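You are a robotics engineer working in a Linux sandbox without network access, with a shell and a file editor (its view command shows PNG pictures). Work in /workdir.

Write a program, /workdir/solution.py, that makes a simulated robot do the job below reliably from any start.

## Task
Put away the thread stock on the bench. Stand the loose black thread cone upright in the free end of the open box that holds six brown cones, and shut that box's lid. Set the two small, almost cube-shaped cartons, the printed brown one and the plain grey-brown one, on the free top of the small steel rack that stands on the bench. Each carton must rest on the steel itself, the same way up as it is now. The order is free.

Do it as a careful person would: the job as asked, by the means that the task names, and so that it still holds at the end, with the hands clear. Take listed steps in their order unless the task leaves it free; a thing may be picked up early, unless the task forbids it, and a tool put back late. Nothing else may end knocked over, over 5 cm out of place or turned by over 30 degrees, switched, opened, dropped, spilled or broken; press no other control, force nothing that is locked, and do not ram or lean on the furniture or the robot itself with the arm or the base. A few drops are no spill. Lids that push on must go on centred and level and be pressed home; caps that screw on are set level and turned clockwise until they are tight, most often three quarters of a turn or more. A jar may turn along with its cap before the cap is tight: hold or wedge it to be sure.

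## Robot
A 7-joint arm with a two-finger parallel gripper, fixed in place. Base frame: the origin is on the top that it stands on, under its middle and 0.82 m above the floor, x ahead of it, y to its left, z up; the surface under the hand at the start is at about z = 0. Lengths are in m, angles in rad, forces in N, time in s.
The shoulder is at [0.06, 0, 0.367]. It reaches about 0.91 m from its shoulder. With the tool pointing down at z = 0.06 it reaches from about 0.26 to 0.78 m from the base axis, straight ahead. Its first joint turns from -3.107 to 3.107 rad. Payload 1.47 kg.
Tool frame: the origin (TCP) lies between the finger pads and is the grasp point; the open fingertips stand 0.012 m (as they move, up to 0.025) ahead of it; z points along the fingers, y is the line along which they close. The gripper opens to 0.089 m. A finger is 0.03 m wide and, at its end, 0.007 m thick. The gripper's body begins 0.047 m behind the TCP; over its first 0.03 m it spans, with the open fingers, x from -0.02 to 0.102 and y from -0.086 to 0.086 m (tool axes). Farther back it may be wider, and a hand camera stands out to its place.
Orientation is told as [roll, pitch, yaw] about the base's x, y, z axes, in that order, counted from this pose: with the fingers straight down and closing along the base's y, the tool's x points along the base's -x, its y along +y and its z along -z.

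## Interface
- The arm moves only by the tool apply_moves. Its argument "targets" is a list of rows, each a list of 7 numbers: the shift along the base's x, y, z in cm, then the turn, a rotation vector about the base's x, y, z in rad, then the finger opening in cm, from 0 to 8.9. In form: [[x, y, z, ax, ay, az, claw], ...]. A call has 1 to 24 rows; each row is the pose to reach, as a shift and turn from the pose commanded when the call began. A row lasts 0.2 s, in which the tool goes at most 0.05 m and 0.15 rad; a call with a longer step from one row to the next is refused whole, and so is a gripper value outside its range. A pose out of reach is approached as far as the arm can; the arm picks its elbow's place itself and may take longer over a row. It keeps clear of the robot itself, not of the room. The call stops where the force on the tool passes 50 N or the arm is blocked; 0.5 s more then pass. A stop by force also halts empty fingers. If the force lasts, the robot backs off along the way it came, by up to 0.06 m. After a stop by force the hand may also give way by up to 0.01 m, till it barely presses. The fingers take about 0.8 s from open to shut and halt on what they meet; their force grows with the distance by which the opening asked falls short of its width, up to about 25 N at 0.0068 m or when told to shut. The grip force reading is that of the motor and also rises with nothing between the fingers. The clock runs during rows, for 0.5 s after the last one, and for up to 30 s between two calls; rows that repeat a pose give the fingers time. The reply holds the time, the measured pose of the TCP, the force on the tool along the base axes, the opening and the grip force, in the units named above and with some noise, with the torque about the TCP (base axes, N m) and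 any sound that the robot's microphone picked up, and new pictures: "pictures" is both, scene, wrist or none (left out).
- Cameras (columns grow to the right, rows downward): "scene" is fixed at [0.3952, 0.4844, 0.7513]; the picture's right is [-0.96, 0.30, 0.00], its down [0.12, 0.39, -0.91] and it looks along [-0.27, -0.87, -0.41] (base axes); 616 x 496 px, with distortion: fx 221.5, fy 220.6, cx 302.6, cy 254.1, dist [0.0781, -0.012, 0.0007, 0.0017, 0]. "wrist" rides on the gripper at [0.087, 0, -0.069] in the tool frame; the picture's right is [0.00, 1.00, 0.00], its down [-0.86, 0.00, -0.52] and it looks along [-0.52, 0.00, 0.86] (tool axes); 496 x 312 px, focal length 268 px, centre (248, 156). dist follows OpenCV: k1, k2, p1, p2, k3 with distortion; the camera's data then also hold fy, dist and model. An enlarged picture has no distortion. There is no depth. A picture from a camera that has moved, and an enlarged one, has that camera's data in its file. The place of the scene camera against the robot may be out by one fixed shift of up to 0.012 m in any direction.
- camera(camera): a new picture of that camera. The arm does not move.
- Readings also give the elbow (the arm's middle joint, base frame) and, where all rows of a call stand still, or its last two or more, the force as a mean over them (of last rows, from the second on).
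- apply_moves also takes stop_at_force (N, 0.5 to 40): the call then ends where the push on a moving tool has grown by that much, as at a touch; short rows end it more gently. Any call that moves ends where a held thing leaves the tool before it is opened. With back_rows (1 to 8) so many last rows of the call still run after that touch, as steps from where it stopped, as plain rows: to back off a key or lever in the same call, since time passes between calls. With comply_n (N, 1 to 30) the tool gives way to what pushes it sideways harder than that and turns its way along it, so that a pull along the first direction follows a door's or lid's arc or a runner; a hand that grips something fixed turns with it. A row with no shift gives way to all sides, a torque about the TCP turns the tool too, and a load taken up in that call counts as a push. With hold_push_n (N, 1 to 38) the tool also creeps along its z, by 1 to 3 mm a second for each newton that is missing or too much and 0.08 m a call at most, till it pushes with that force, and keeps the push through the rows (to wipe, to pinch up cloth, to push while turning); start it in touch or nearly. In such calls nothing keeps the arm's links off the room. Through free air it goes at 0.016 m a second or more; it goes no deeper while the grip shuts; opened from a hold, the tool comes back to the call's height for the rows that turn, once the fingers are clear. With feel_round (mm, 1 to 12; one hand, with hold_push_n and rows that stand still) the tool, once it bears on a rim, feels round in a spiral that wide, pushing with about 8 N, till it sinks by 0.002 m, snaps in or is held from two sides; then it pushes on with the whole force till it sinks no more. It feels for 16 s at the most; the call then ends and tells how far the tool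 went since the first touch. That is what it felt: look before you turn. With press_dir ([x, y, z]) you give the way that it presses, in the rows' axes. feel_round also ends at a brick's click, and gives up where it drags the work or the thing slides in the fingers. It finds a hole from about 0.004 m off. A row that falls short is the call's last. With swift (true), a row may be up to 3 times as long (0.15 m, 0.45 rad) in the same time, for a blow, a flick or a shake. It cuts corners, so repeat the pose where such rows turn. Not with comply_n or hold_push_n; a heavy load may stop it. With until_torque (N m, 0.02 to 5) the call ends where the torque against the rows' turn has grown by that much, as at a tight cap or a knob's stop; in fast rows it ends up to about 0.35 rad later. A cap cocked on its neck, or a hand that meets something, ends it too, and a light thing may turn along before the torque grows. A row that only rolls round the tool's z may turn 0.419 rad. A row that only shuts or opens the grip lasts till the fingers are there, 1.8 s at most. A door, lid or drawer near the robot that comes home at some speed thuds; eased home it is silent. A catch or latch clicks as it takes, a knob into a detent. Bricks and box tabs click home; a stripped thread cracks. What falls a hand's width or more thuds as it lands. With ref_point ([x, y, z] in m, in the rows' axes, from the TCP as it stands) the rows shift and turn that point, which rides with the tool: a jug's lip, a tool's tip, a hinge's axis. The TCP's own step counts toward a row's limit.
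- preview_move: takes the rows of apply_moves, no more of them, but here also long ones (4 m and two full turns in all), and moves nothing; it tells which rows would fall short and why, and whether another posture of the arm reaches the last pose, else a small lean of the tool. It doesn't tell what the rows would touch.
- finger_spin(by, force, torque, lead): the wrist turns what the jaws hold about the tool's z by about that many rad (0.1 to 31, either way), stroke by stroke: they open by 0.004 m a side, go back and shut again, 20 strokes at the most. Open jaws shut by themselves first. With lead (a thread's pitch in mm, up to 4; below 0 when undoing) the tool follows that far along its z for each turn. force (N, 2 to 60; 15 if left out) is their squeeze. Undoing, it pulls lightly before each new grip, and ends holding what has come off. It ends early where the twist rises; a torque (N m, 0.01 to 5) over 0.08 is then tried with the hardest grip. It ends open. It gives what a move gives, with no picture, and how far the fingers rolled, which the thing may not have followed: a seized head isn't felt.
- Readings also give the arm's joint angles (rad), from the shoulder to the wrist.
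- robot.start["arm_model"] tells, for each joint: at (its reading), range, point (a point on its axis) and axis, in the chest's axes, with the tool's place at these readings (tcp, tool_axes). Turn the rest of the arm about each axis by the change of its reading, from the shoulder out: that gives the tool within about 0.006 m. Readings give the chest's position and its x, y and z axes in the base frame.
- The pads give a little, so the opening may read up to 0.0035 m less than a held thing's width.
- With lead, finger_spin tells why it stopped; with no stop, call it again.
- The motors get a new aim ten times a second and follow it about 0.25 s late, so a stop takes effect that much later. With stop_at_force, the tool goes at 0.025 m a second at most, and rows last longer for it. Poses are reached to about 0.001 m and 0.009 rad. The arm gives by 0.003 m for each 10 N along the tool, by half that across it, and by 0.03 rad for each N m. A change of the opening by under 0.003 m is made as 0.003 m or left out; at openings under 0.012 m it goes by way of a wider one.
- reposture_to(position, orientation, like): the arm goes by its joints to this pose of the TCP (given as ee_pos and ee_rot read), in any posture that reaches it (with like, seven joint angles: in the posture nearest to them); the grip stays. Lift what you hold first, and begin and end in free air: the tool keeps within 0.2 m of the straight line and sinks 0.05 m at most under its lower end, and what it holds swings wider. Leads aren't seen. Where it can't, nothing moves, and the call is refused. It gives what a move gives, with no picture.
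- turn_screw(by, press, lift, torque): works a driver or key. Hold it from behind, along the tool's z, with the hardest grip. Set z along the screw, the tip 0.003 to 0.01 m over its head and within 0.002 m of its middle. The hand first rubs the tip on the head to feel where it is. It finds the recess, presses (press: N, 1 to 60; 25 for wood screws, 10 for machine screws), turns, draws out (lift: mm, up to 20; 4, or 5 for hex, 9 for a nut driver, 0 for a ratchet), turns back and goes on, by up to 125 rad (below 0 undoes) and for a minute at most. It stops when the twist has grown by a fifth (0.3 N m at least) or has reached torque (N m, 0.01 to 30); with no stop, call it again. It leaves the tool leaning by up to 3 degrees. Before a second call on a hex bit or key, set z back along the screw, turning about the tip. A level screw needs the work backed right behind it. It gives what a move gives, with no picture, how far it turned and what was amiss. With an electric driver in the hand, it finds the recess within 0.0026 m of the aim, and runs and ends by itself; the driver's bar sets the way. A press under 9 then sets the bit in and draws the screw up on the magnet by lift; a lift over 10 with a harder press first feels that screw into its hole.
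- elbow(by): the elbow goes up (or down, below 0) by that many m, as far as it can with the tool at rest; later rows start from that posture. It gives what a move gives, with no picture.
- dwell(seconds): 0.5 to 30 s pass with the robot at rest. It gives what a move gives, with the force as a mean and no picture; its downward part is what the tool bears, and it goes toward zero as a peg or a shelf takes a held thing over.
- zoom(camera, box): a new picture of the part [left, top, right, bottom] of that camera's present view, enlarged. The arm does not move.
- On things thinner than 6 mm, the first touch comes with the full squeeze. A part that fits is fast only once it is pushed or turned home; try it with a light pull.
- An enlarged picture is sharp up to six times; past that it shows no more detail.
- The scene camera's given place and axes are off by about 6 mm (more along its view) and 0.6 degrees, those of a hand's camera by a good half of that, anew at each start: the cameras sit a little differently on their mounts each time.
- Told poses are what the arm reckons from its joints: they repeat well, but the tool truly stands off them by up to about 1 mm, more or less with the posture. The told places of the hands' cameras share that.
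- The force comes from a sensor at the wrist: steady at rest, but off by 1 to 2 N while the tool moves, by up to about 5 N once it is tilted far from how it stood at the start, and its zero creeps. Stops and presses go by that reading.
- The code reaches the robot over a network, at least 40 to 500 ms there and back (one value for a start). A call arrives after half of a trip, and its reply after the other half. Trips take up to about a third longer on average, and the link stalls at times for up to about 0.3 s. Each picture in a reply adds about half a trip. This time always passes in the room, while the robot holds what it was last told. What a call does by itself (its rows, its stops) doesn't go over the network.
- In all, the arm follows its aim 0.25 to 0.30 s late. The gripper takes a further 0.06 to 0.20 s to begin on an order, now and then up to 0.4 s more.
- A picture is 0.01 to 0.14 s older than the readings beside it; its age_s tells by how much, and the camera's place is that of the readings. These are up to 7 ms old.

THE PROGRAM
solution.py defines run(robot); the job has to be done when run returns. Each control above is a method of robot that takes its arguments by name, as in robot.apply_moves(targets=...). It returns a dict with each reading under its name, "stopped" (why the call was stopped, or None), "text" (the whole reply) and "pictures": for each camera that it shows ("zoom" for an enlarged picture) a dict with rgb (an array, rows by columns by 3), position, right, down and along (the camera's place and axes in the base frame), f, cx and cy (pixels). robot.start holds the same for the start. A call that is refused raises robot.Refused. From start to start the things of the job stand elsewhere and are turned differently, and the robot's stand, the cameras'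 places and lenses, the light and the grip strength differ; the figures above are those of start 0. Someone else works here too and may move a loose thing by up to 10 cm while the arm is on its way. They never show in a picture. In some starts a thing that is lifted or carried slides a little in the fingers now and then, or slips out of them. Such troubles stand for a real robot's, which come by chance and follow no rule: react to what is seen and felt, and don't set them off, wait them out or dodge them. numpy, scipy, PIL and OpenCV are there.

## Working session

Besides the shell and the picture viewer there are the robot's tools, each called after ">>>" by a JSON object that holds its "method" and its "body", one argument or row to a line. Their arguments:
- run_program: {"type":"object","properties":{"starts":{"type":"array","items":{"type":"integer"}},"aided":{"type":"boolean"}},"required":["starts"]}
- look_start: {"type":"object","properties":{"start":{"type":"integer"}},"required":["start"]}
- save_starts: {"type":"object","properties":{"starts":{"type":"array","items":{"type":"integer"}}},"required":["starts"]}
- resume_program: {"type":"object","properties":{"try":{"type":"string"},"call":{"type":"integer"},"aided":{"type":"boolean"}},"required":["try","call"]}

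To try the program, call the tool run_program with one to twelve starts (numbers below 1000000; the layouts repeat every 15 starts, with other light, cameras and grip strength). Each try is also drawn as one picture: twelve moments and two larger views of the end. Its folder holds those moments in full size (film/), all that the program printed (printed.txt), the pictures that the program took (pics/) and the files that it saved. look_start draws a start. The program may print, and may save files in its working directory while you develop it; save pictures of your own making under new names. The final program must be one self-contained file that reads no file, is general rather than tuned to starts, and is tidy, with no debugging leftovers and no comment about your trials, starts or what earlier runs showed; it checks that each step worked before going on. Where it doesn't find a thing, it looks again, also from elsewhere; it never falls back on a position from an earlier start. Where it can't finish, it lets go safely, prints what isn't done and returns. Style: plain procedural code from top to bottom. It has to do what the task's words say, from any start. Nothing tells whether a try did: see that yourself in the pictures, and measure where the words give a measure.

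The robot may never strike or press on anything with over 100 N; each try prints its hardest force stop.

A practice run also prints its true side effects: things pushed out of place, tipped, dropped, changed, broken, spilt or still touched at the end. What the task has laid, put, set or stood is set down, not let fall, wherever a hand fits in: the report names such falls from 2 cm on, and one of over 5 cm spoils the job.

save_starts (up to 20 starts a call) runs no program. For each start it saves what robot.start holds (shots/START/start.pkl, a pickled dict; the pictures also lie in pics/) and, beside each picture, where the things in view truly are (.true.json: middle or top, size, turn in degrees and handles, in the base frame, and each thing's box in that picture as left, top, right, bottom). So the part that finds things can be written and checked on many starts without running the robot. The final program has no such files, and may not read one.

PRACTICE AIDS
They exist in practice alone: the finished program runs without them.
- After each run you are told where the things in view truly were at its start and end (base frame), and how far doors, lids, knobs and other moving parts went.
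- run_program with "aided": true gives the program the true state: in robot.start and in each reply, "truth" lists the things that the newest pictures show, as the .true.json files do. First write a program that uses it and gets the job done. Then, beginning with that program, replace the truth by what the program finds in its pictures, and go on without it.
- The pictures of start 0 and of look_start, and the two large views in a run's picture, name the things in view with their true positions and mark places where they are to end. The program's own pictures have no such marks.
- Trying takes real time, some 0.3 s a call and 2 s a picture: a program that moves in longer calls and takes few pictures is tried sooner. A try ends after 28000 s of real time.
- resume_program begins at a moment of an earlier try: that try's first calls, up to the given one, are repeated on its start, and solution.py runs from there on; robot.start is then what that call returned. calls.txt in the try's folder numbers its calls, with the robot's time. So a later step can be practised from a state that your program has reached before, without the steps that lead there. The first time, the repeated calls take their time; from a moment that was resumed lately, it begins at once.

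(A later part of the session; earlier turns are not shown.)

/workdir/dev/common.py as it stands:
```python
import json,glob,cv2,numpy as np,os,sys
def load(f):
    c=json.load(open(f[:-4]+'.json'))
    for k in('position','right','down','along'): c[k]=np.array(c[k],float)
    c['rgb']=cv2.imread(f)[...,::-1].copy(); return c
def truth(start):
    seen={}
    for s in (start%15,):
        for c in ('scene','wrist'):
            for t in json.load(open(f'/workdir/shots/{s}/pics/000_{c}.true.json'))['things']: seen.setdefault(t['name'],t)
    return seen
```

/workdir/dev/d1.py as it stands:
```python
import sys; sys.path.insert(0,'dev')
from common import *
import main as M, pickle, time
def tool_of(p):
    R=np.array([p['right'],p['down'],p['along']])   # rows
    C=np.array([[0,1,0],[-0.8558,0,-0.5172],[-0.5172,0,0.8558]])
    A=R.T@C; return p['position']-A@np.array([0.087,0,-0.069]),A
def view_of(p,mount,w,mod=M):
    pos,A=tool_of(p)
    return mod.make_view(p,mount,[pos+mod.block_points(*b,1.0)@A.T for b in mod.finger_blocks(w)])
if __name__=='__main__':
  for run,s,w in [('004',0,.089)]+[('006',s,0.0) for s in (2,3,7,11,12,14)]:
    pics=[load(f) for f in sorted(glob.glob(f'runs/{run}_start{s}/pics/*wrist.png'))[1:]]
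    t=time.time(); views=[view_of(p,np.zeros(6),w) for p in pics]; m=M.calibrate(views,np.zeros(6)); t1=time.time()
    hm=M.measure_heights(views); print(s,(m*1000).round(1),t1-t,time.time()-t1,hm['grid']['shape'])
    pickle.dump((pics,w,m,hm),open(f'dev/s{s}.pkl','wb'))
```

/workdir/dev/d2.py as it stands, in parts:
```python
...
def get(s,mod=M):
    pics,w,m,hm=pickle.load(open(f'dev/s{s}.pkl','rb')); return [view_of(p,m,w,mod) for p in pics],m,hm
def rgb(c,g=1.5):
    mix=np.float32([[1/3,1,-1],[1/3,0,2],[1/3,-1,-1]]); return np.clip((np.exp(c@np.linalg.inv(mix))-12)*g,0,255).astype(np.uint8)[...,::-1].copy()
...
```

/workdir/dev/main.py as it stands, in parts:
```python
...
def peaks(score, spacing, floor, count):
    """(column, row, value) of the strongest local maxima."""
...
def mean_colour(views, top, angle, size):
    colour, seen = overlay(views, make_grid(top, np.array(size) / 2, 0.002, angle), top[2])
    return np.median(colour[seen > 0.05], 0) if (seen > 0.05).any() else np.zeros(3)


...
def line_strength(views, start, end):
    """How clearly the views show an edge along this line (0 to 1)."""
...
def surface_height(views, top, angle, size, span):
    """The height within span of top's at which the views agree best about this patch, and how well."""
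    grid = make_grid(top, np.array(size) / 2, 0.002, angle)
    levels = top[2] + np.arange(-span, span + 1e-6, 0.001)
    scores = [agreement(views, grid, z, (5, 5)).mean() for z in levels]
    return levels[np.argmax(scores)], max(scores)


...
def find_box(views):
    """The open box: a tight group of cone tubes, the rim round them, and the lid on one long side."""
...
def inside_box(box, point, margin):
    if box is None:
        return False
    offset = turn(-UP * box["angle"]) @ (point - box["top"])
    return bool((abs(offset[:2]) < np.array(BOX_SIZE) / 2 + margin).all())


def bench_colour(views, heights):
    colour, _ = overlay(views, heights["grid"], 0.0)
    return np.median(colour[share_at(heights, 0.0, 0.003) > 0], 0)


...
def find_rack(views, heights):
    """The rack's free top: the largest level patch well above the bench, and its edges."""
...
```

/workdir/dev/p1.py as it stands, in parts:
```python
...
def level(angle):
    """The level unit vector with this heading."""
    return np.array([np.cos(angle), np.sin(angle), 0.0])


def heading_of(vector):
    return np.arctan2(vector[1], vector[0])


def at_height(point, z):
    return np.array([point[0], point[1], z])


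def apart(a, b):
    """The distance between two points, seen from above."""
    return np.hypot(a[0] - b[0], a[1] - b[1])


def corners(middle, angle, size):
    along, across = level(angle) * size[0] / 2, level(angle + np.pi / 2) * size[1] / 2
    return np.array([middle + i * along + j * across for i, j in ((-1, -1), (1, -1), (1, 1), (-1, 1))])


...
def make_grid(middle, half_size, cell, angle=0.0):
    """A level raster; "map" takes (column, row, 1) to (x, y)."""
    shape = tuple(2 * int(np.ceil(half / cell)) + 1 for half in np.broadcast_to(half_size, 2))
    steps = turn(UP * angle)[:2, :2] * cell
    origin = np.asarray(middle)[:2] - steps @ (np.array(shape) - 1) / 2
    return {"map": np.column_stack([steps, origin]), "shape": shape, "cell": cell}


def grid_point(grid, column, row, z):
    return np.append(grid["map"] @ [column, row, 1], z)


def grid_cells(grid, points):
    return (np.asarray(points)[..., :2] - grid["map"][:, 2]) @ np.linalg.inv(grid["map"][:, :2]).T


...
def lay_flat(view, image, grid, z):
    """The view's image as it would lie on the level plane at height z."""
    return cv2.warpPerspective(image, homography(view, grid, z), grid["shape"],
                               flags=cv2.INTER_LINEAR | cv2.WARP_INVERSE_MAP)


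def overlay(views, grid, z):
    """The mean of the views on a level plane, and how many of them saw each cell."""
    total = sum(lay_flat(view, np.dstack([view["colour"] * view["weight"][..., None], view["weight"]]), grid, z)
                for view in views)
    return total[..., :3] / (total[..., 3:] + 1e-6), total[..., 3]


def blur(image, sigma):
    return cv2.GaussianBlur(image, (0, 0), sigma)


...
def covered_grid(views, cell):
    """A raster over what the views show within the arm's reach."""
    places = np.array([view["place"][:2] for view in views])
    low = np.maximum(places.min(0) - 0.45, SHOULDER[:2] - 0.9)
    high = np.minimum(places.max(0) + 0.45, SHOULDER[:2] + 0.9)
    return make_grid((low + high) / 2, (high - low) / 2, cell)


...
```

View /workdir/v/a.png

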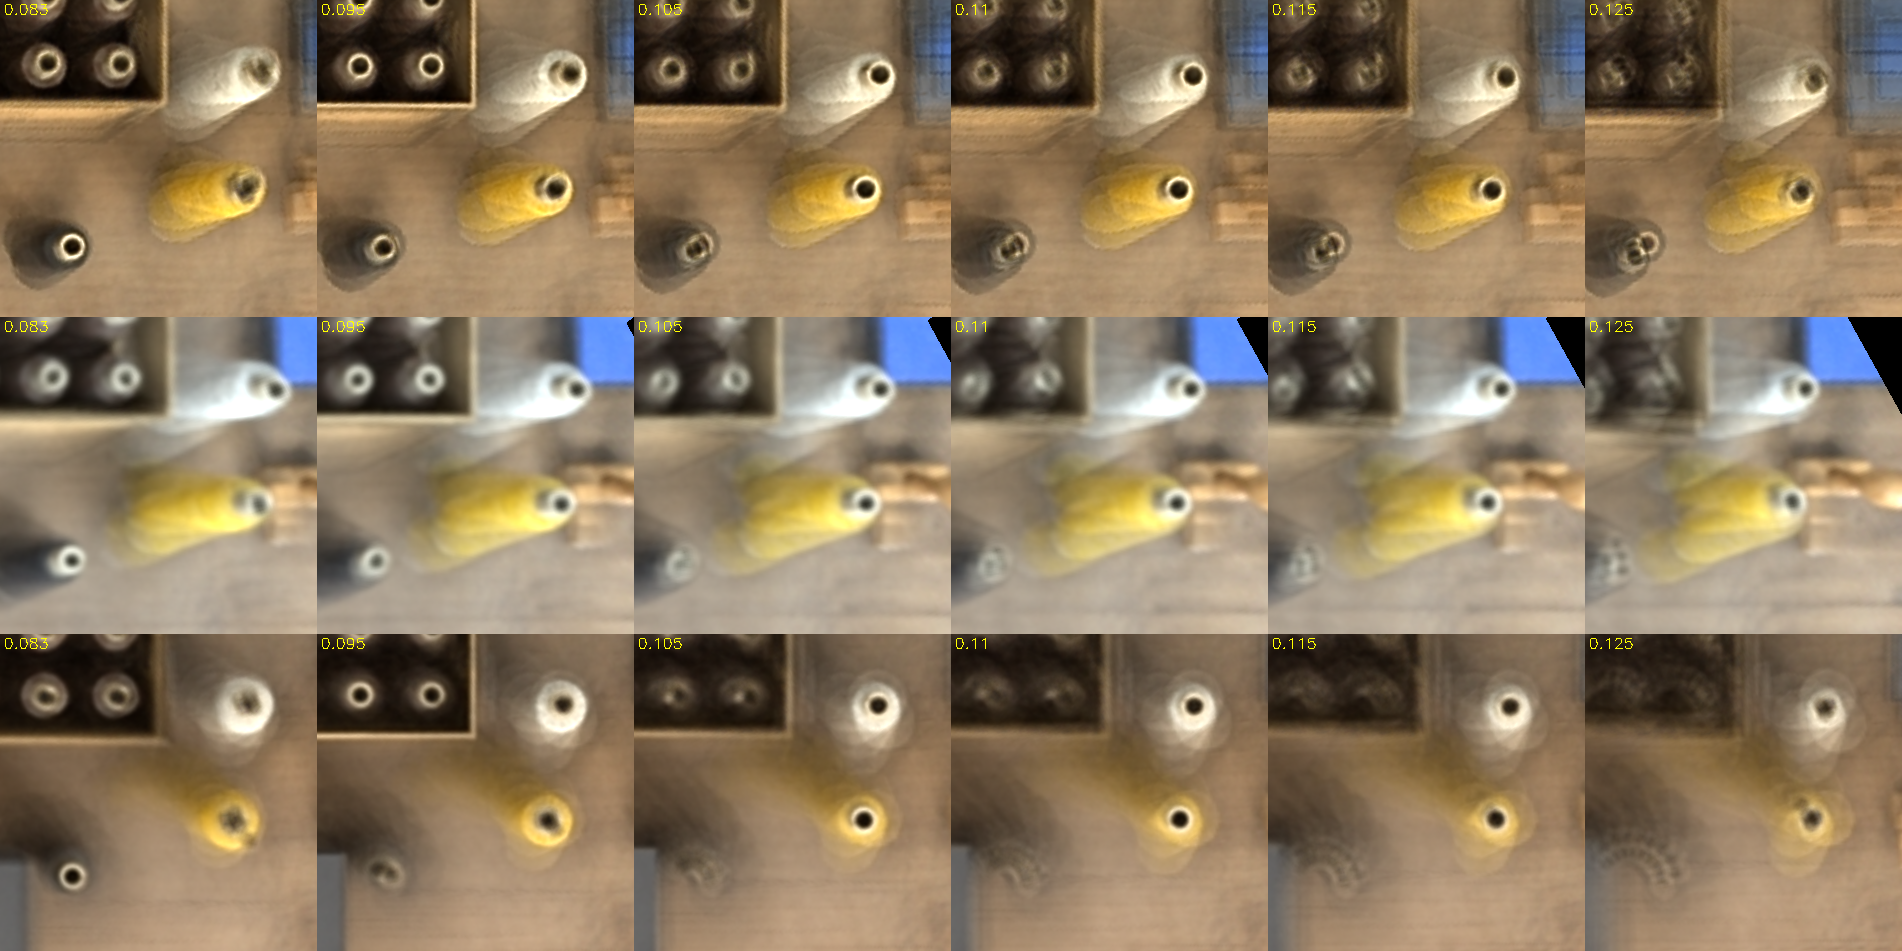

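```bash
cd /workdir; cat > dev/d7.py <<'E'
import sys; sys.path.insert(0,'dev')
from d2 import *
np.set_printoptions(precision=3,suppress=True,linewidth=200)
def holes(views, grid, z, floor, count):
    colour, seen = M.overlay(views, grid, z)
    light = np.ascontiguousarray(colour[..., 0])
    h=int(0.0095/grid['cell']); ticks=np.arange(-h,h+1)*grid['cell']; X,Y=np.meshgrid(ticks,ticks); R=np.hypot(X,Y)
    hole=M.blur(light,0.002/grid['cell'])
    rim=M.blur(light,max(0.001/grid['cell'],0.5))
    steps=[cv2.warpAffine(rim,np.column_stack([np.eye(2),M.level(a)[:2]*0.0076/grid['cell']]),grid['shape'])-hole for a in np.arange(12)*np.pi/6]
    score=np.min(steps,0)*cv2.erode(np.float32(seen>0.05),np.ones(R.shape))
    return [(M.grid_point(grid,c,r,z),v) for c,r,v in M.peaks(score,2*h+1,floor,count)]
for s in (0,2,3,7,11,12,14):
    views,m,hm=get(s); T=truth(s); c=np.array(T['thread cone']['centre']); b=M.find_box(views); bench=M.bench_colour(views,hm)
    print('==',s,c)
    for z in (0.083,0.108):
        for p,v in holes(views,M.covered_grid(views,0.0015),z,0.12,14):
            if M.inside_box(b,p,0): continue
            zz,ag=M.surface_height(views,p,0,(0.012,0.012),0.03)
            dk=[bench[0]-M.mean_colour(views,M.at_height(p,h),0,(0.02,0.02))[0] for h in (0.02,0.035,0.05)]
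            n=sum(M.lay_flat(v_,v_['weight'],M.make_grid(p,0.001,0.001),z)[1,1] for v_ in views)
            print('  ',z,p,round(v,2),'z',round(zz,3),round(float(ag),2),np.round(dk,2),round(float(n),1),'TRUE' if M.apart(p,c)<.01 else '')
E
python3 dev/d7.py; python3 - <<'E'
import sys; sys.path.insert(0,'/workdir/dev')
from common import *
for s in range(15):
    T=truth(s); print(s,T['lid']['now'],T['lid']['pivot'],T['thread cone']['centre'],[(T[n]['centre'][:2],T[n]['yaw']) for n in ('Sitarvik thread box','grey thread box') if n in T], T.get('bench rack shelf',{}).get('top'))
E
```

```text
== 0 [ 0.55  -0.12   0.042]
   0.083 [ 0.549 -0.119  0.083] 1.12 z 0.082 0.66 [0.91 0.76 0.56] 10.2 TRUE
   0.083 [ 0.745 -0.576  0.083] 0.57 z 0.094 0.26 [-0.54 -0.64 -0.69] 1.5 
   0.083 [ 0.73  -0.578  0.083] 0.53 z 0.097 0.34 [-0.6  -0.57 -0.67] 2.0 
   0.083 [ 0.715 -0.579  0.083] 0.53 z 0.105 0.39 [-0.71 -0.66 -0.62] 2.0 
   0.083 [ 0.823 -0.569  0.083] 0.45 z 0.095 0.25 [-0.67 -0.7  -0.7 ] 1.4 
   0.083 [-0.278  0.097  0.083] 0.42 z 0.084 0.38 [0.06 0.03 0.02] 1.4 
   0.083 [ 0.762 -0.573  0.083] 0.42 z 0.098 0.31 [-0.55 -0.62 -0.67] 1.5 
   0.083 [-0.29   0.256  0.083] 0.4 z 0.053 0.0 [0.98 0.84 0.87] 1.0 
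   0.083 [-0.386 -0.083  0.083] 0.39 z 0.057 0.22 [0.38 0.39 0.41] 2.0 
   0.108 [ 0.66  -0.158  0.108] 1.17 z 0.107 0.84 [ 0.06  0.01 -0.02] 7.1 
   0.108 [ 0.67  -0.239  0.108] 1.08 z 0.107 0.85 [-0.17 -0.28 -0.34] 5.7 
   0.108 [ 0.697 -0.567  0.108] 0.68 z 0.097 0.47 [-0.58 -0.59 -0.63] 2.0 
   0.108 [ 0.712 -0.566  0.108] 0.67 z 0.081 0.44 [-0.65 -0.57 -0.51] 2.0 
   0.108 [ 0.684 -0.567  0.108] 0.65 z 0.101 0.52 [-0.57 -0.53 -0.53] 2.4 
   0.108 [ 0.741 -0.564  0.108] 0.64 z 0.103 0.45 [-0.55 -0.56 -0.54] 1.2 
   0.108 [ 0.727 -0.566  0.108] 0.64 z 0.103 0.33 [-0.6  -0.5  -0.52] 1.5 
   0.108 [ 0.654 -0.569  0.108] 0.6 z 0.101 0.5 [-0.69 -0.6  -0.48] 3.0 
   0.108 [ 0.597 -0.572  0.108] 0.6 z 0.081 0.67 [-0.14 -0.17 -0.21] 2.9 
   0.108 [ 0.64  -0.57   0.108] 0.59 z 0.087 0.55 [-0.68 -0.69 -0.67] 3.0 
   0.108 [ 0.612 -0.572  0.108] 0.58 z 0.101 0.65 [-0.34 -0.51 -0.66] 2.5 
   0.108 [ 0.625 -0.572  0.108] 0.57 z 0.099 0.63 [-0.65 -0.67 -0.68] 2.8 
   0.108 [ 0.669 -0.569  0.108] 0.56 z 0.102 0.51 [-0.58 -0.5  -0.51] 3.0 
   0.108 [ 0.087 -0.045  0.108] 0.51 z 0.109 0.66 [0.62 0.53 0.48] 16.4 
== 2 [ 0.55  -0.12   0.042]
   0.083 [ 0.55  -0.118  0.083] 1.55 z 0.081 0.83 [0.95 0.86 0.53] 3.2 TRUE
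   0.083 [ 0.824 -0.568  0.083] 0.84 z 0.053 0.16 [-0.52 -0.53 -0.55] 0.4 
   0.083 [ 0.793 -0.57   0.083] 0.73 z 0.062 0.46 [-0.47 -0.55 -0.56] 1.5 
   0.083 [ 0.808 -0.57   0.083] 0.7 z 0.086 0.22 [-0.46 -0.54 -0.57] 1.1 
   0.083 [ 0.776 -0.571  0.083] 0.62 z 0.058 0.52 [-0.46 -0.51 -0.57] 2.0 
   0.083 [ 0.761 -0.573  0.083] 0.49 z 0.096 0.54 [-0.53 -0.53 -0.57] 2.5 
   0.083 [ 0.673 -0.159  0.083] 0.48 z 0.097 0.58 [0.13 0.08 0.09] 4.0 
   0.083 [ 0.67  -0.58   0.083] 0.47 z 0.098 0.67 [-0.57 -0.47 -0.56] 3.0 
   0.108 [ 0.659 -0.157  0.108] 1.39 z 0.106 0.83 [0.21 0.17 0.13] 4.0 
   0.108 [ 0.67  -0.237  0.108] 1.13 z 0.105 0.86 [-0.07 -0.15 -0.23] 4.7 
   0.108 [ 0.799 -0.559  0.108] 0.79 z 0.096 0.33 [-0.5  -0.46 -0.47] 0.3 
   0.108 [ 0.769 -0.561  0.108] 0.77 z 0.094 0.52 [-0.46 -0.4  -0.51] 1.5 
   0.108 [ 0.784 -0.561  0.108] 0.74 z 0.078 0.53 [-0.47 -0.46 -0.49] 1.1 
   0.108 [ 0.74  -0.562  0.108] 0.71 z 0.104 0.58 [-0.48 -0.44 -0.43] 2.5 
   0.108 [ 0.653 -0.568  0.108] 0.71 z 0.086 0.63 [-0.65 -0.58 -0.4 ] 3.0 
   0.108 [ 0.755 -0.561  0.108] 0.69 z 0.1 0.57 [-0.44 -0.41 -0.47] 2.1 
   0.108 [ 0.697 -0.565  0.108] 0.68 z 0.103 0.54 [-0.5  -0.49 -0.56] 3.0 
   0.108 [ 0.668 -0.568  0.108] 0.68 z 0.08 0.57 [-0.61 -0.47 -0.47] 3.0 
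   0.108 [ 0.683 -0.567  0.108] 0.68 z 0.102 0.56 [-0.51 -0.49 -0.51] 3.0 
   0.108 [ 0.727 -0.564  0.108] 0.68 z 0.103 0.59 [-0.45 -0.42 -0.44] 3.0 
   0.108 [ 0.712 -0.564  0.108] 0.68 z 0.103 0.56 [-0.53 -0.48 -0.45] 3.0 
   0.108 [ 0.64  -0.57   0.108] 0.66 z 0.099 0.69 [-0.6  -0.63 -0.62] 3.1 
== 3 [0.12  0.75  0.042]
   0.083 [0.12  0.75  0.083] 0.64 z 0.067 0.86 [1.06 0.99 0.83] 6.0 TRUE
   0.083 [0.583 0.833 0.083] 0.3 z 0.053 0.0 [-0.08 -0.09 -0.43] 0.7 
   0.083 [0.583 0.818 0.083] 0.29 z 0.053 0.01 [-0.13 -0.09 -0.08] 1.0 
   0.083 [ 0.372 -0.304  0.083] 0.21 z 0.078 0.42 [0.47 0.54 0.57] 1.1 
   0.083 [0.547 0.783 0.083] 0.2 z 0.053 0.62 [ 0.02 -0.1  -0.13] 1.7 
   0.083 [0.585 0.786 0.083] 0.19 z 0.053 0.54 [-0.01 -0.11 -0.13] 1.0 
   0.083 [0.477 0.777 0.083] 0.17 z 0.083 0.67 [0.2  0.09 0.04] 2.5 
   0.083 [0.567 0.785 0.083] 0.17 z 0.082 0.39 [-0.03 -0.11 -0.13] 1.1 
   0.108 [0.16  0.858 0.108] 0.74 z 0.107 0.73 [0.22 0.18 0.15] 2.2 
   0.108 [ 0.441 -0.235  0.108] 0.46 z 0.107 0.42 [0.32 0.38 0.5 ] 2.0 
   0.108 [ 0.412 -0.238  0.108] 0.33 z 0.109 0.31 [0.26 0.25 0.34] 1.4 
   0.108 [0.576 0.806 0.108] 0.3 z 0.078 0.0 [-0.13 -0.13 -0.07] 0.6 
   0.108 [0.576 0.791 0.108] 0.27 z 0.078 0.07 [-0.08 -0.12 -0.13] 1.0 
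   0.108 [0.246 0.857 0.108] 0.23 z 0.096 0.64 [0.5  0.16 0.04] 1.8 
   0.108 [0.577 0.761 0.108] 0.19 z 0.086 0.43 [0.54 0.38 0.15] 1.0 
   0.108 [ 0.388 -0.216  0.108] 0.19 z 0.132 0.15 [0.37 0.39 0.4 ] 1.8 
   0.108 [-0.111 -0.256  0.108] 0.17 z 0.107 0.41 [0.57 0.52 0.19] 2.0 
   0.108 [ 0.115 -0.001  0.108] 0.16 z 0.108 0.82 [0.68 0.69 0.73] 16.0 
   0.108 [0.033 0.047 0.108] 0.16 z 0.109 0.68 [ 0.12  0.06 -0.02] 16.0 
   0.108 [ 0.52  -0.213  0.108] 0.16 z 0.104 0.51 [0.53 0.61 0.81] 2.2 
   0.108 [0.24  0.867 0.108] 0.15 z 0.083 0.56 [ 0.14 -0.06 -0.16] 1.3 
== 7 [0.12  0.25  0.042]
   0.083 [0.121 0.25  0.083] 1.39 z 0.082 0.85 [1.08 0.95 0.77] 17.6 TRUE
   0.083 [ 0.109 -0.832  0.083] 0.52 z 0.053 0.0 [0.07 0.1  0.12] 0.3 
   0.083 [0.242 0.373 0.083] 0.48 z 0.104 0.89 [-0.01 -0.07 -0.12] 6.4 
   0.083 [0.161 0.362 0.083] 0.35 z 0.107 0.91 [0.25 0.21 0.19] 8.3 
   0.083 [0.586 0.304 0.083] 0.31 z 0.098 0.87 [-0.45 -0.53 -0.59] 6.3 
   0.083 [0.586 0.319 0.083] 0.3 z 0.097 0.82 [-0.62 -0.61 -0.56] 6.5 
   0.083 [ 0.301 -0.632  0.083] 0.29 z 0.083 0.48 [0.65 0.71 0.76] 3.0 
   0.083 [0.584 0.334 0.083] 0.28 z 0.097 0.88 [-0.54 -0.51 -0.5 ] 6.8 
   0.108 [0.161 0.359 0.108] 1.6 z 0.107 0.92 [0.27 0.2  0.2 ] 7.4 
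   0.108 [0.241 0.37  0.108] 1.23 z 0.105 0.91 [ 0.06 -0.04 -0.15] 6.0 
   0.108 [ 0.116 -0.805  0.108] 0.43 z 0.078 0.0 [0.16 0.1  0.07] 0.3 
   0.108 [0.568 0.4   0.108] 0.43 z 0.098 0.85 [-0.52 -0.5  -0.49] 7.0 
   0.108 [0.574 0.313 0.108] 0.43 z 0.097 0.83 [-0.62 -0.62 -0.62] 6.2 
   0.108 [0.571 0.356 0.108] 0.42 z 0.097 0.85 [-0.53 -0.5  -0.52] 7.0 
   0.108 [0.575 0.299 0.108] 0.41 z 0.096 0.83 [-0.42 -0.46 -0.6 ] 6.1 
   0.108 [0.116 0.001 0.108] 0.41 z 0.108 0.92 [0.86 0.86 0.83] 20.0 
   0.108 [0.572 0.328 0.108] 0.41 z 0.097 0.86 [-0.63 -0.6  -0.56] 6.4 
   0.108 [0.565 0.428 0.108] 0.4 z 0.098 0.86 [-0.48 -0.46 -0.48] 6.9 
   0.108 [0.566 0.415 0.108] 0.39 z 0.098 0.85 [-0.5  -0.48 -0.5 ] 7.0 
   0.108 [0.568 0.385 0.108] 0.39 z 0.098 0.85 [-0.54 -0.54 -0.53] 7.0 
   0.108 [0.569 0.371 0.108] 0.39 z 0.098 0.85 [-0.52 -0.5  -0.52] 7.0 
   0.108 [ 0.178 -0.821  0.108] 0.39 z 0.078 0.0 [-0.26 -0.26 -0.19] 1.0 
== 11 [ 0.55  -0.12   0.042]
   0.083 [ 0.546 -0.119  0.083] 1.28 z 0.08 0.87 [0.8  0.63 0.42] 7.0 TRUE
   0.083 [ 0.801 -0.569  0.083] 0.61 z 0.061 0.26 [-0.58 -0.62 -0.65] 1.1 
   0.083 [ 0.816 -0.569  0.083] 0.59 z 0.053 0.4 [-0.55 -0.62 -0.66] 1.0 
   0.083 [ 0.785 -0.571  0.083] 0.58 z 0.053 0.29 [-0.55 -0.64 -0.66] 1.3 
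   0.083 [ 0.74  -0.574  0.083] 0.54 z 0.095 0.38 [-0.53 -0.61 -0.63] 2.0 
   0.083 [ 0.77  -0.572  0.083] 0.53 z 0.095 0.35 [-0.55 -0.66 -0.66] 1.8 
   0.083 [ 0.725 -0.575  0.083] 0.53 z 0.096 0.4 [-0.59 -0.57 -0.6 ] 2.0 
   0.083 [ 0.755 -0.572  0.083] 0.51 z 0.095 0.38 [-0.52 -0.63 -0.67] 2.0 
   0.108 [ 0.654 -0.158  0.108] 1.11 z 0.103 0.87 [0.18 0.13 0.12] 5.9 
   0.108 [ 0.665 -0.238  0.108] 1.11 z 0.105 0.86 [-0.14 -0.2  -0.26] 6.0 
   0.108 [ 0.777 -0.56   0.108] 0.59 z 0.095 0.29 [-0.54 -0.52 -0.59] 1.1 
   0.108 [ 0.792 -0.56   0.108] 0.54 z 0.078 0.3 [-0.51 -0.54 -0.57] 1.0 
   0.108 [ 0.72  -0.563  0.108] 0.54 z 0.103 0.3 [-0.59 -0.48 -0.53] 2.0 
   0.108 [ 0.762 -0.56   0.108] 0.51 z 0.096 0.3 [-0.52 -0.5  -0.58] 1.4 
   0.108 [ 0.735 -0.562  0.108] 0.51 z 0.078 0.31 [-0.53 -0.49 -0.55] 2.0 
   0.108 [ 0.749 -0.562  0.108] 0.49 z 0.095 0.3 [-0.51 -0.54 -0.55] 1.8 
   0.108 [ 0.707 -0.565  0.108] 0.47 z 0.083 0.49 [-0.56 -0.53 -0.55] 2.0 
   0.108 [ 0.692 -0.565  0.108] 0.46 z 0.094 0.49 [-0.51 -0.51 -0.62] 2.2 
   0.108 [ 0.086 -0.047  0.108] 0.4 z 0.109 0.82 [0.65 0.62 0.62] 18.0 
   0.108 [-0.387 -0.26   0.108] 0.34 z 0.126 0.0 [0.57 0.69 0.84] 0.4 
   0.108 [ 0.03  -0.046  0.108] 0.33 z 0.11 0.54 [0.41 0.41 0.38] 17.5 
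== 12 [ 0.5   -0.12   0.042]
   0.083 [ 0.5   -0.12   0.083] 0.9 z 0.082 0.84 [0.6  0.49 0.25] 6.1 TRUE
   0.083 [-0.409 -0.328  0.083] 0.33 z 0.074 0.19 [0.84 0.8  0.73] 2.0 
   0.083 [ 0.753 -0.571  0.083] 0.27 z 0.099 0.62 [-0.57 -0.61 -0.62] 3.0 
   0.083 [ 0.693 -0.576  0.083] 0.26 z 0.098 0.6 [-0.58 -0.59 -0.6 ] 3.0 
   0.083 [ 0.723 -0.573  0.083] 0.26 z 0.098 0.62 [-0.58 -0.62 -0.63] 3.0 
   0.083 [-0.406 -0.346  0.083] 0.26 z 0.08 0.3 [0.64 0.65 0.64] 2.0 
   0.083 [ 0.708 -0.574  0.083] 0.25 z 0.098 0.62 [-0.58 -0.6  -0.63] 3.0 
   0.083 [ 0.738 -0.571  0.083] 0.24 z 0.098 0.6 [-0.57 -0.59 -0.63] 3.0 
   0.108 [ 0.609 -0.159  0.108] 0.99 z 0.106 0.91 [ 0.01 -0.02 -0.08] 6.2 
   0.108 [ 0.62  -0.238  0.108] 0.95 z 0.106 0.91 [-0.26 -0.32 -0.36] 6.4 
   0.108 [ 0.677 -0.564  0.108] 0.38 z 0.086 0.63 [-0.6  -0.56 -0.56] 3.0 
   0.108 [ 0.735 -0.561  0.108] 0.37 z 0.103 0.47 [-0.57 -0.53 -0.56] 3.0 
   0.108 [ 0.72  -0.561  0.108] 0.37 z 0.081 0.49 [-0.58 -0.56 -0.56] 3.0 
   0.108 [ 0.75  -0.559  0.108] 0.37 z 0.118 0.54 [-0.55 -0.53 -0.55] 3.0 
   0.108 [ 0.692 -0.562  0.108] 0.35 z 0.083 0.65 [-0.57 -0.56 -0.56] 3.0 
   0.108 [ 0.707 -0.562  0.108] 0.34 z 0.079 0.48 [-0.57 -0.57 -0.58] 3.0 
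   0.108 [ 0.663 -0.565  0.108] 0.33 z 0.098 0.63 [-0.6  -0.58 -0.56] 3.0 
   0.108 [ 0.648 -0.565  0.108] 0.31 z 0.088 0.67 [-0.57 -0.58 -0.59] 3.3 
   0.108 [ 0.033 -0.046  0.108] 0.29 z 0.109 0.48 [0.36 0.32 0.3 ] 19.8 
   0.108 [ 0.605 -0.568  0.108] 0.28 z 0.085 0.74 [-0.62 -0.57 -0.51] 3.1 
== 14 [ 0.55  -0.12   0.042]
   0.083 [ 0.553 -0.119  0.083] 0.79 z 0.083 0.82 [0.66 0.54 0.35] 7.0 TRUE
   0.083 [ 0.812 -0.573  0.083] 0.42 z 0.055 0.05 [-0.53 -0.58 -0.59] 1.0 
   0.083 [ 0.781 -0.575  0.083] 0.4 z 0.056 0.24 [-0.55 -0.59 -0.6 ] 1.0 
   0.083 [ 0.797 -0.573  0.083] 0.4 z 0.057 0.28 [-0.55 -0.6  -0.6 ] 1.0 
   0.083 [ 0.827 -0.573  0.083] 0.39 z 0.053 0.0 [-0.54 -0.58 -0.58] 1.0 
   0.083 [ 0.766 -0.576  0.083] 0.35 z 0.087 0.15 [-0.56 -0.58 -0.59] 1.3 
   0.083 [ 0.751 -0.579  0.083] 0.31 z 0.093 0.29 [-0.58 -0.59 -0.57] 1.7 
   0.083 [-0.368 -0.338  0.083] 0.23 z 0.074 0.28 [0.76 0.74 0.72] 2.0 
   0.108 [ 0.662 -0.159  0.108] 0.91 z 0.109 0.86 [0.07 0.03 0.  ] 7.0 
   0.108 [ 0.673 -0.24   0.108] 0.9 z 0.108 0.87 [-0.23 -0.3  -0.36] 6.0 
   0.108 [ 0.788 -0.564  0.108] 0.41 z 0.078 0.2 [-0.5  -0.51 -0.57] 1.0 
   0.108 [ 0.731 -0.567  0.108] 0.41 z 0.098 0.47 [-0.57 -0.56 -0.56] 1.8 
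   0.108 [ 0.76  -0.566  0.108] 0.4 z 0.095 0.27 [-0.55 -0.58 -0.55] 1.0 
   0.108 [ 0.773 -0.564  0.108] 0.39 z 0.082 0.28 [-0.54 -0.53 -0.53] 1.0 
   0.108 [ 0.628 -0.575  0.108] 0.38 z 0.099 0.69 [-0.51 -0.56 -0.64] 3.3 
   0.108 [ 0.803 -0.563  0.108] 0.38 z 0.08 0.0 [-0.49 -0.48 -0.54] 1.0 
   0.108 [ 0.701 -0.569  0.108] 0.38 z 0.1 0.58 [-0.54 -0.55 -0.59] 3.0 
   0.108 [ 0.745 -0.566  0.108] 0.37 z 0.085 0.45 [-0.56 -0.56 -0.54] 1.3 
   0.108 [ 0.643 -0.573  0.108] 0.36 z 0.089 0.63 [-0.63 -0.65 -0.64] 3.4 
   0.108 [ 0.716 -0.569  0.108] 0.36 z 0.081 0.59 [-0.57 -0.55 -0.59] 2.4 
   0.108 [ 0.599 -0.576  0.108] 0.35 z 0.087 0.85 [-0.07 -0.09 -0.1 ] 4.0 
0 105.0 [0.48, -0.323, 0.098] [0.55, -0.12, 0.042] [([0.163, -0.221], 41.0), ([0.04, -0.22], 90.0)] [0.112, -0.49, 0.27]
1 105.0 [0.53, -0.323, 0.098] [0.6, -0.12, 0.042] [([0.196, -0.233], 5.0), ([0.072, -0.22], 90.0)] [0.162, -0.49, 0.27]
2 105.0 [0.48, -0.323, 0.098] [0.55, -0.12, 0.042] [([0.183, -0.22], 102.0), ([0.04, -0.22], 90.0)] [0.112, -0.49, 0.27]
3 105.0 [0.323, 0.68, 0.098] [0.12, 0.75, 0.042] [([0.22, 0.41], 180.0), ([0.205, 0.272], 149.0)] [0.49, 0.312, 0.27]
4 105.0 [0.323, 0.68, 0.098] [0.12, 0.75, 0.042] [([0.22, 0.41], 180.0), ([0.204, 0.276], 155.0)] [0.49, 0.312, 0.27]
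5 105.0 [0.48, -0.323, 0.098] [0.55, -0.12, 0.042] [([0.225, -0.217], 127.0), ([0.04, -0.22], 90.0)] [0.112, -0.49, 0.27]
6 105.0 [0.323, 0.68, 0.098] [0.12, 0.75, 0.042] [([0.22, 0.41], 180.0), ([0.201, 0.278], 8.0)] [0.49, 0.312, 0.27]
7 105.0 [0.323, 0.18, 0.098] [0.12, 0.25, 0.042] [([0.224, -0.097], 74.0), ([0.21, -0.24], 171.0)] [0.49, -0.188, 0.27]
8 105.0 [0.48, -0.323, 0.098] [0.55, -0.12, 0.042] [([0.219, -0.211], 171.0), ([0.056, -0.222], 139.0)] [0.112, -0.49, 0.27]
9 105.0 [0.48, -0.323, 0.098] [0.55, -0.12, 0.042] [([0.17, -0.224], -71.0), ([0.021, -0.219], 110.0)] [0.112, -0.49, 0.27]
10 105.0 [0.48, -0.323, 0.098] [0.55, -0.12, 0.042] [([0.155, -0.23], -25.0), ([0.014, -0.217], -4.0)] [0.112, -0.49, 0.27]
11 105.0 [0.48, -0.323, 0.098] [0.55, -0.12, 0.042] [([0.161, -0.218], 176.0), ([0.04, -0.22], 90.0)] [0.112, -0.49, 0.27]
12 105.0 [0.43, -0.323, 0.098] [0.5, -0.12, 0.042] [([0.16, -0.22], 90.0), ([0.004, -0.205], 133.0)] [0.062, -0.49, 0.27]
13 105.0 [0.53, -0.323, 0.098] [0.6, -0.12, 0.042] [([0.198, -0.224], 6.0), ([0.09, -0.22], 90.0)] [0.162, -0.49, 0.27]
14 105.0 [0.48, -0.323, 0.098] [0.55, -0.12, 0.042] [([0.228, -0.214], -98.0), ([0.04, -0.22], 90.0)] [0.112, -0.49, 0.27]
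```

```bash
cd /workdir; cat > dev/d8.py <<'E'
import sys; sys.path.insert(0,'dev')
from d2 import *
np.set_printoptions(precision=3,suppress=True,linewidth=200)
o=[]
for s in (0,2,3,7,11,12,14):
    views,m,hm=get(s); T=truth(s); c=np.array(T['bench rack shelf']['top']); lid=T['lid']; ax=np.array(lid['axis']); fr=np.cross(M.UP,ax)
    r=M.find_rack(views,hm)
    g=M.make_grid(c,0.22,0.001,M.heading_of(ax)); a=rgb(M.overlay(views,g,r['top'][2])[0])
    for top,ang,col in((c,M.heading_of(fr),(0,255,0)),(r['top'],r['angle'],(0,0,255))):
        for p in M.grid_cells(g,M.corners(top,ang,M.RACK_FREE_SIZE)): cv2.drawMarker(a,tuple(p.round().astype(int)),col,cv2.MARKER_CROSS,14)
    o.append(a)
    prof=[M.line_strength(views,M.at_height(c,r['top'][2])+fr*d-ax*0.08,M.at_height(c,r['top'][2])+fr*d+ax*0.08) for d in np.arange(0.12,0.165,0.003)]
    print(s,np.round(prof,2))
o.append(o[0]*0)
cv2.imwrite('v/a.png',np.vstack([np.hstack(o[:4]),np.hstack(o[4:])]))
E
python3 dev/d8.py
```

```text
0 [0.08 0.07 0.07 0.07 0.08 0.1  0.43 0.67 0.45 0.3  0.24 0.2  0.23 0.2  0.16 0.13]
2 [0.09 0.08 0.05 0.08 0.09 0.06 0.37 0.62 0.44 0.26 0.23 0.22 0.18 0.19 0.21 0.23]
3 [0.09 0.07 0.06 0.07 0.07 0.21 0.31 0.58 0.46 0.3  0.19 0.15 0.21 0.24 0.19 0.12]
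7 [0.07 0.08 0.08 0.09 0.07 0.11 0.44 0.7  0.34 0.19 0.14 0.2  0.21 0.18 0.23 0.18]
11 [0.07 0.06 0.06 0.06 0.06 0.07 0.36 0.67 0.52 0.23 0.18 0.21 0.25 0.23 0.19 0.19]
12 [0.07 0.08 0.06 0.09 0.08 0.11 0.37 0.7  0.43 0.19 0.21 0.24 0.18 0.19 0.2  0.2 ]
14 [0.09 0.07 0.06 0.06 0.08 0.09 0.41 0.65 0.42 0.26 0.18 0.18 0.18 0.23 0.16 0.19]
```

View /workdir/v/a.png

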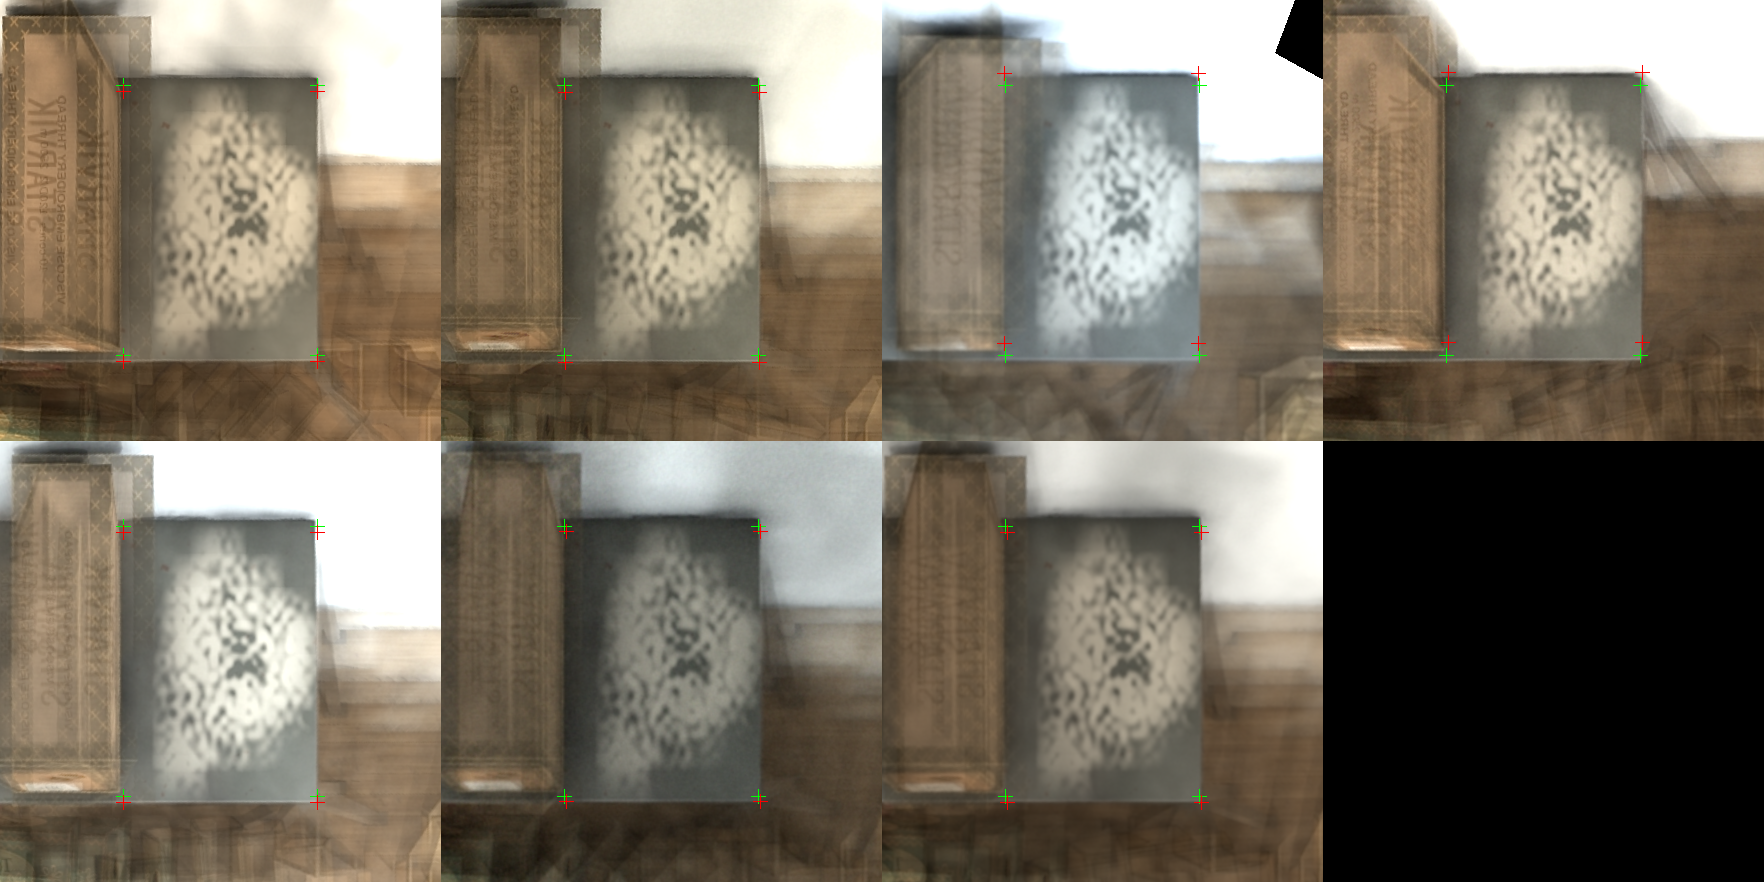

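```bash
cd /workdir; grep -n -A1 -E "^lid (21|14|7|0) |^press|^up " runs/005_start0/printed.txt | cut -c1-330; grep -n -A16 "^press" runs/005_start0/printed.txt | cut -c1-300 | tail -16; grep -n -A12 "^set" runs/005_start0/printed.txt | cut -c1-260 | head -14
```

```text
5:up [0.5504, -0.1202, 0.1976] [0.002, -0.195, -1.574] F [-0.1, 0.5, -0.8] None w 0.0376 24.9 [-0.436, 0.281, 0.269, 2.107, -0.389, 0.764, -1.464] None {}
6-{'name': 'thread cone', 'centre': [0.48, -0.295, 0.048], 'size': [0.045, 0.045, 0.09], 'yaw': -122.0, 'tilt': 0, 'foot_top_z': [0.003, 0.093]}
--
53:lid 21 [0.48, -0.2506, 0.1611] [0.0, 0.002, -1.576] F [-0.1, -0.1, -0.1] None w 0.0 19.3 [-0.625, 0.316, 0.087, 2.161, -0.042, 0.668, -2.075] None {}
54-    23.1 chest axes: [[1.0, 0.0, 0.0], [0.0, 1.0, 0.0], [0.0, 0.0, 1.0]]
55:lid 14 [0.4798, -0.246, 0.1511] [0.0, 0.002, -1.567] F [0.1, -0.1, 0.1] None w 0.0 19.5 [-0.62, 0.332, 0.091, 2.175, -0.047, 0.639, -2.072] None {}
56-    16.6 chest axes: [[1.0, 0.0, 0.0], [0.0, 1.0, 0.0], [0.0, 0.0, 1.0]]
57:lid 7 [0.48, -0.2413, 0.1425] [0.0, 0.0, -1.567] F [-0.6, -1.4, 1.9] None w 0.0 19.2 [-0.613, 0.346, 0.091, 2.185, -0.051, 0.613, -2.059] None {}
58-    11.2 chest axes: [[1.0, 0.0, 0.0], [0.0, 1.0, 0.0], [0.0, 0.0, 1.0]]
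59:lid 0 [0.4804, -0.2392, 0.1341] [0.0, -0.008, -1.576] F [-2.5, -1.9, 7.4] None w 0.0 19.3 [-0.599, 0.361, 0.082, 2.194, -0.066, 0.585, -2.032] None {}
60-    6.4 chest axes: [[1.0, 0.0, 0.0001], [0.0, 1.0, -0.0001], [-0.0001, 0.0001, 1.0]]
--
62:press [0.4811, -0.2378, 0.1234] [0.004, 0.0, -1.576] F [-0.3, 0.9, 2.3] None w 0.0 19.4 [-0.606, 0.387, 0.089, 2.194, -0.059, 0.56, -2.039] stopped in row 8: the force on the tool changed by as much as was asked; the commanded pose now lies on the row's line, as far along as the tool got {'heard': 'thud'}
63-t: 75.3
--
77:up [0.4801, -0.2373, 0.2727] [-0.002, 0.002, -1.567] F [0.0, 0.0, -0.3] None w 0.0 19.9 [-0.618, 0.103, 0.106, 2.08, -0.012, 0.96, -2.079] None {}
78-{'name': 'lid', 'centre': [0.7, -0.514, 0.098], 'handles': [[0.696, -0.457, 0.098]], 'moves': 'turns', 'axis': [1.0, 0.07, 0.0], 'pivot': [0.705, -0.585, 0.098], 'now': -0.0, 'shut_open': [0.0, 130.0]}
--
84:up [0.1629, -0.2216, 0.3849] [-0.002, -0.004, 2.29] F [-0.2, 0.2, -2.6] None w 0.074 9.0 [-1.569, -0.878, 0.295, 2.534, 0.225, 1.468, -0.552] None {}
85-{'name': 'Sitarvik thread box', 'centre': [0.163, -0.222, 0.36], 'size': [0.075, 0.11, 0.1], 'yaw': 41.0, 'tilt': 0, 'foot_top_z': [0.31, 0.41]}
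--
97:up [0.0395, -0.2201, 0.3699] [0.005, -0.003, 1.574] F [0.0, 0.2, -2.3] None w 0.0789 9.3 [-1.923, -0.951, 0.18, 2.628, 0.141, 1.459, -0.269] None {}
98-{'name': 'grey thread box', 'centre': [0.039, -0.22, 0.352], 'size': [0.11, 0.08, 0.085], 'yaw': 90.0, 'tilt': 0, 'foot_top_z': [0.31, 0.395]}
63-t: 75.3
64-ee_pos: [0.4811, -0.2378, 0.1234]
65-ee_rot: [0.004, 0.0, -1.576]
66-force: [-0.3, 0.9, 2.3]
67-torque: [0.03, 0.02, 0.01]
68-grip_width: 0.0
69-grip_force: 19.4
70-joint angles: [-0.606, 0.387, 0.089, 2.194, -0.059, 0.56, -2.039]
71-elbow: [0.194, -0.087, 0.6192]
72-joints allow a turn about the tool's z of: [5.934, -1.745]
73-chest position: [-0.0001, -0.0002, 0.367]
74-chest axes: [[1.0, 0.0, 0.0], [0.0, 1.0, 0.0], [0.0, 0.0, 1.0]]
75-heard: thud
76-stopped in row 8: the force on the tool changed by as much as was asked; the commanded pose now lies on the row's line, as far along as the tool got {'name': 'lid', 'centre': [0.481, -0.264, 0.096], 'handles': [[0.481, -0.219, 0.097]], 'moves': 'turns', 'axis': [1.0, 0.0, 0.0], 'pivot': [0.481, -
77-up [0.4801, -0.2373, 0.2727] [-0.002, 0.002, -1.567] F [0.0, 0.0, -0.3] None w 0.0 19.9 [-0.618, 0.103, 0.106, 2.08, -0.012, 0.96, -2.079] None {}
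78-{'name': 'lid', 'centre': [0.7, -0.514, 0.098], 'handles': [[0.696, -0.457, 0.098]], 'moves': 'turns', 'axis': [1.0, 0.07, 0.0], 'pivot': [0.705, -0.585, 0.098], 'now': -0.0, 'shut_open': [0.0, 130.0]}
10:set [0.4048, -0.2598, 0.0712] [0.002, -0.195, -1.574] F [-0.3, 0.6, 0.8] None w 0.0376 25.0 [-0.602, 0.403, -0.058, 2.433, -0.627, 0.227, -1.616] stopped in row 8: the force on the tool changed by as much as was asked; the commanded pose now lies on the row
11-t: 29.1
12-ee_pos: [0.4048, -0.2598, 0.0712]
13-ee_rot: [0.002, -0.195, -1.574]
14-force: [-0.3, 0.6, 0.8]
15-torque: [-0.02, 0.03, -0.01]
16-grip_width: 0.0376
17-grip_force: 25.0
18-joint angles: [-0.602, 0.403, -0.058, 2.433, -0.627, 0.227, -1.616]
19-elbow: [0.1929, -0.0952, 0.616]
20-joints allow a turn about the tool's z of: [5.934, -1.745]
21-chest position: [-0.0001, -0.0002, 0.367]
22-chest axes: [[1.0, 0.0, 0.0], [0.0, 1.0, 0.0], [0.0, 0.0, 1.0]]
--
```

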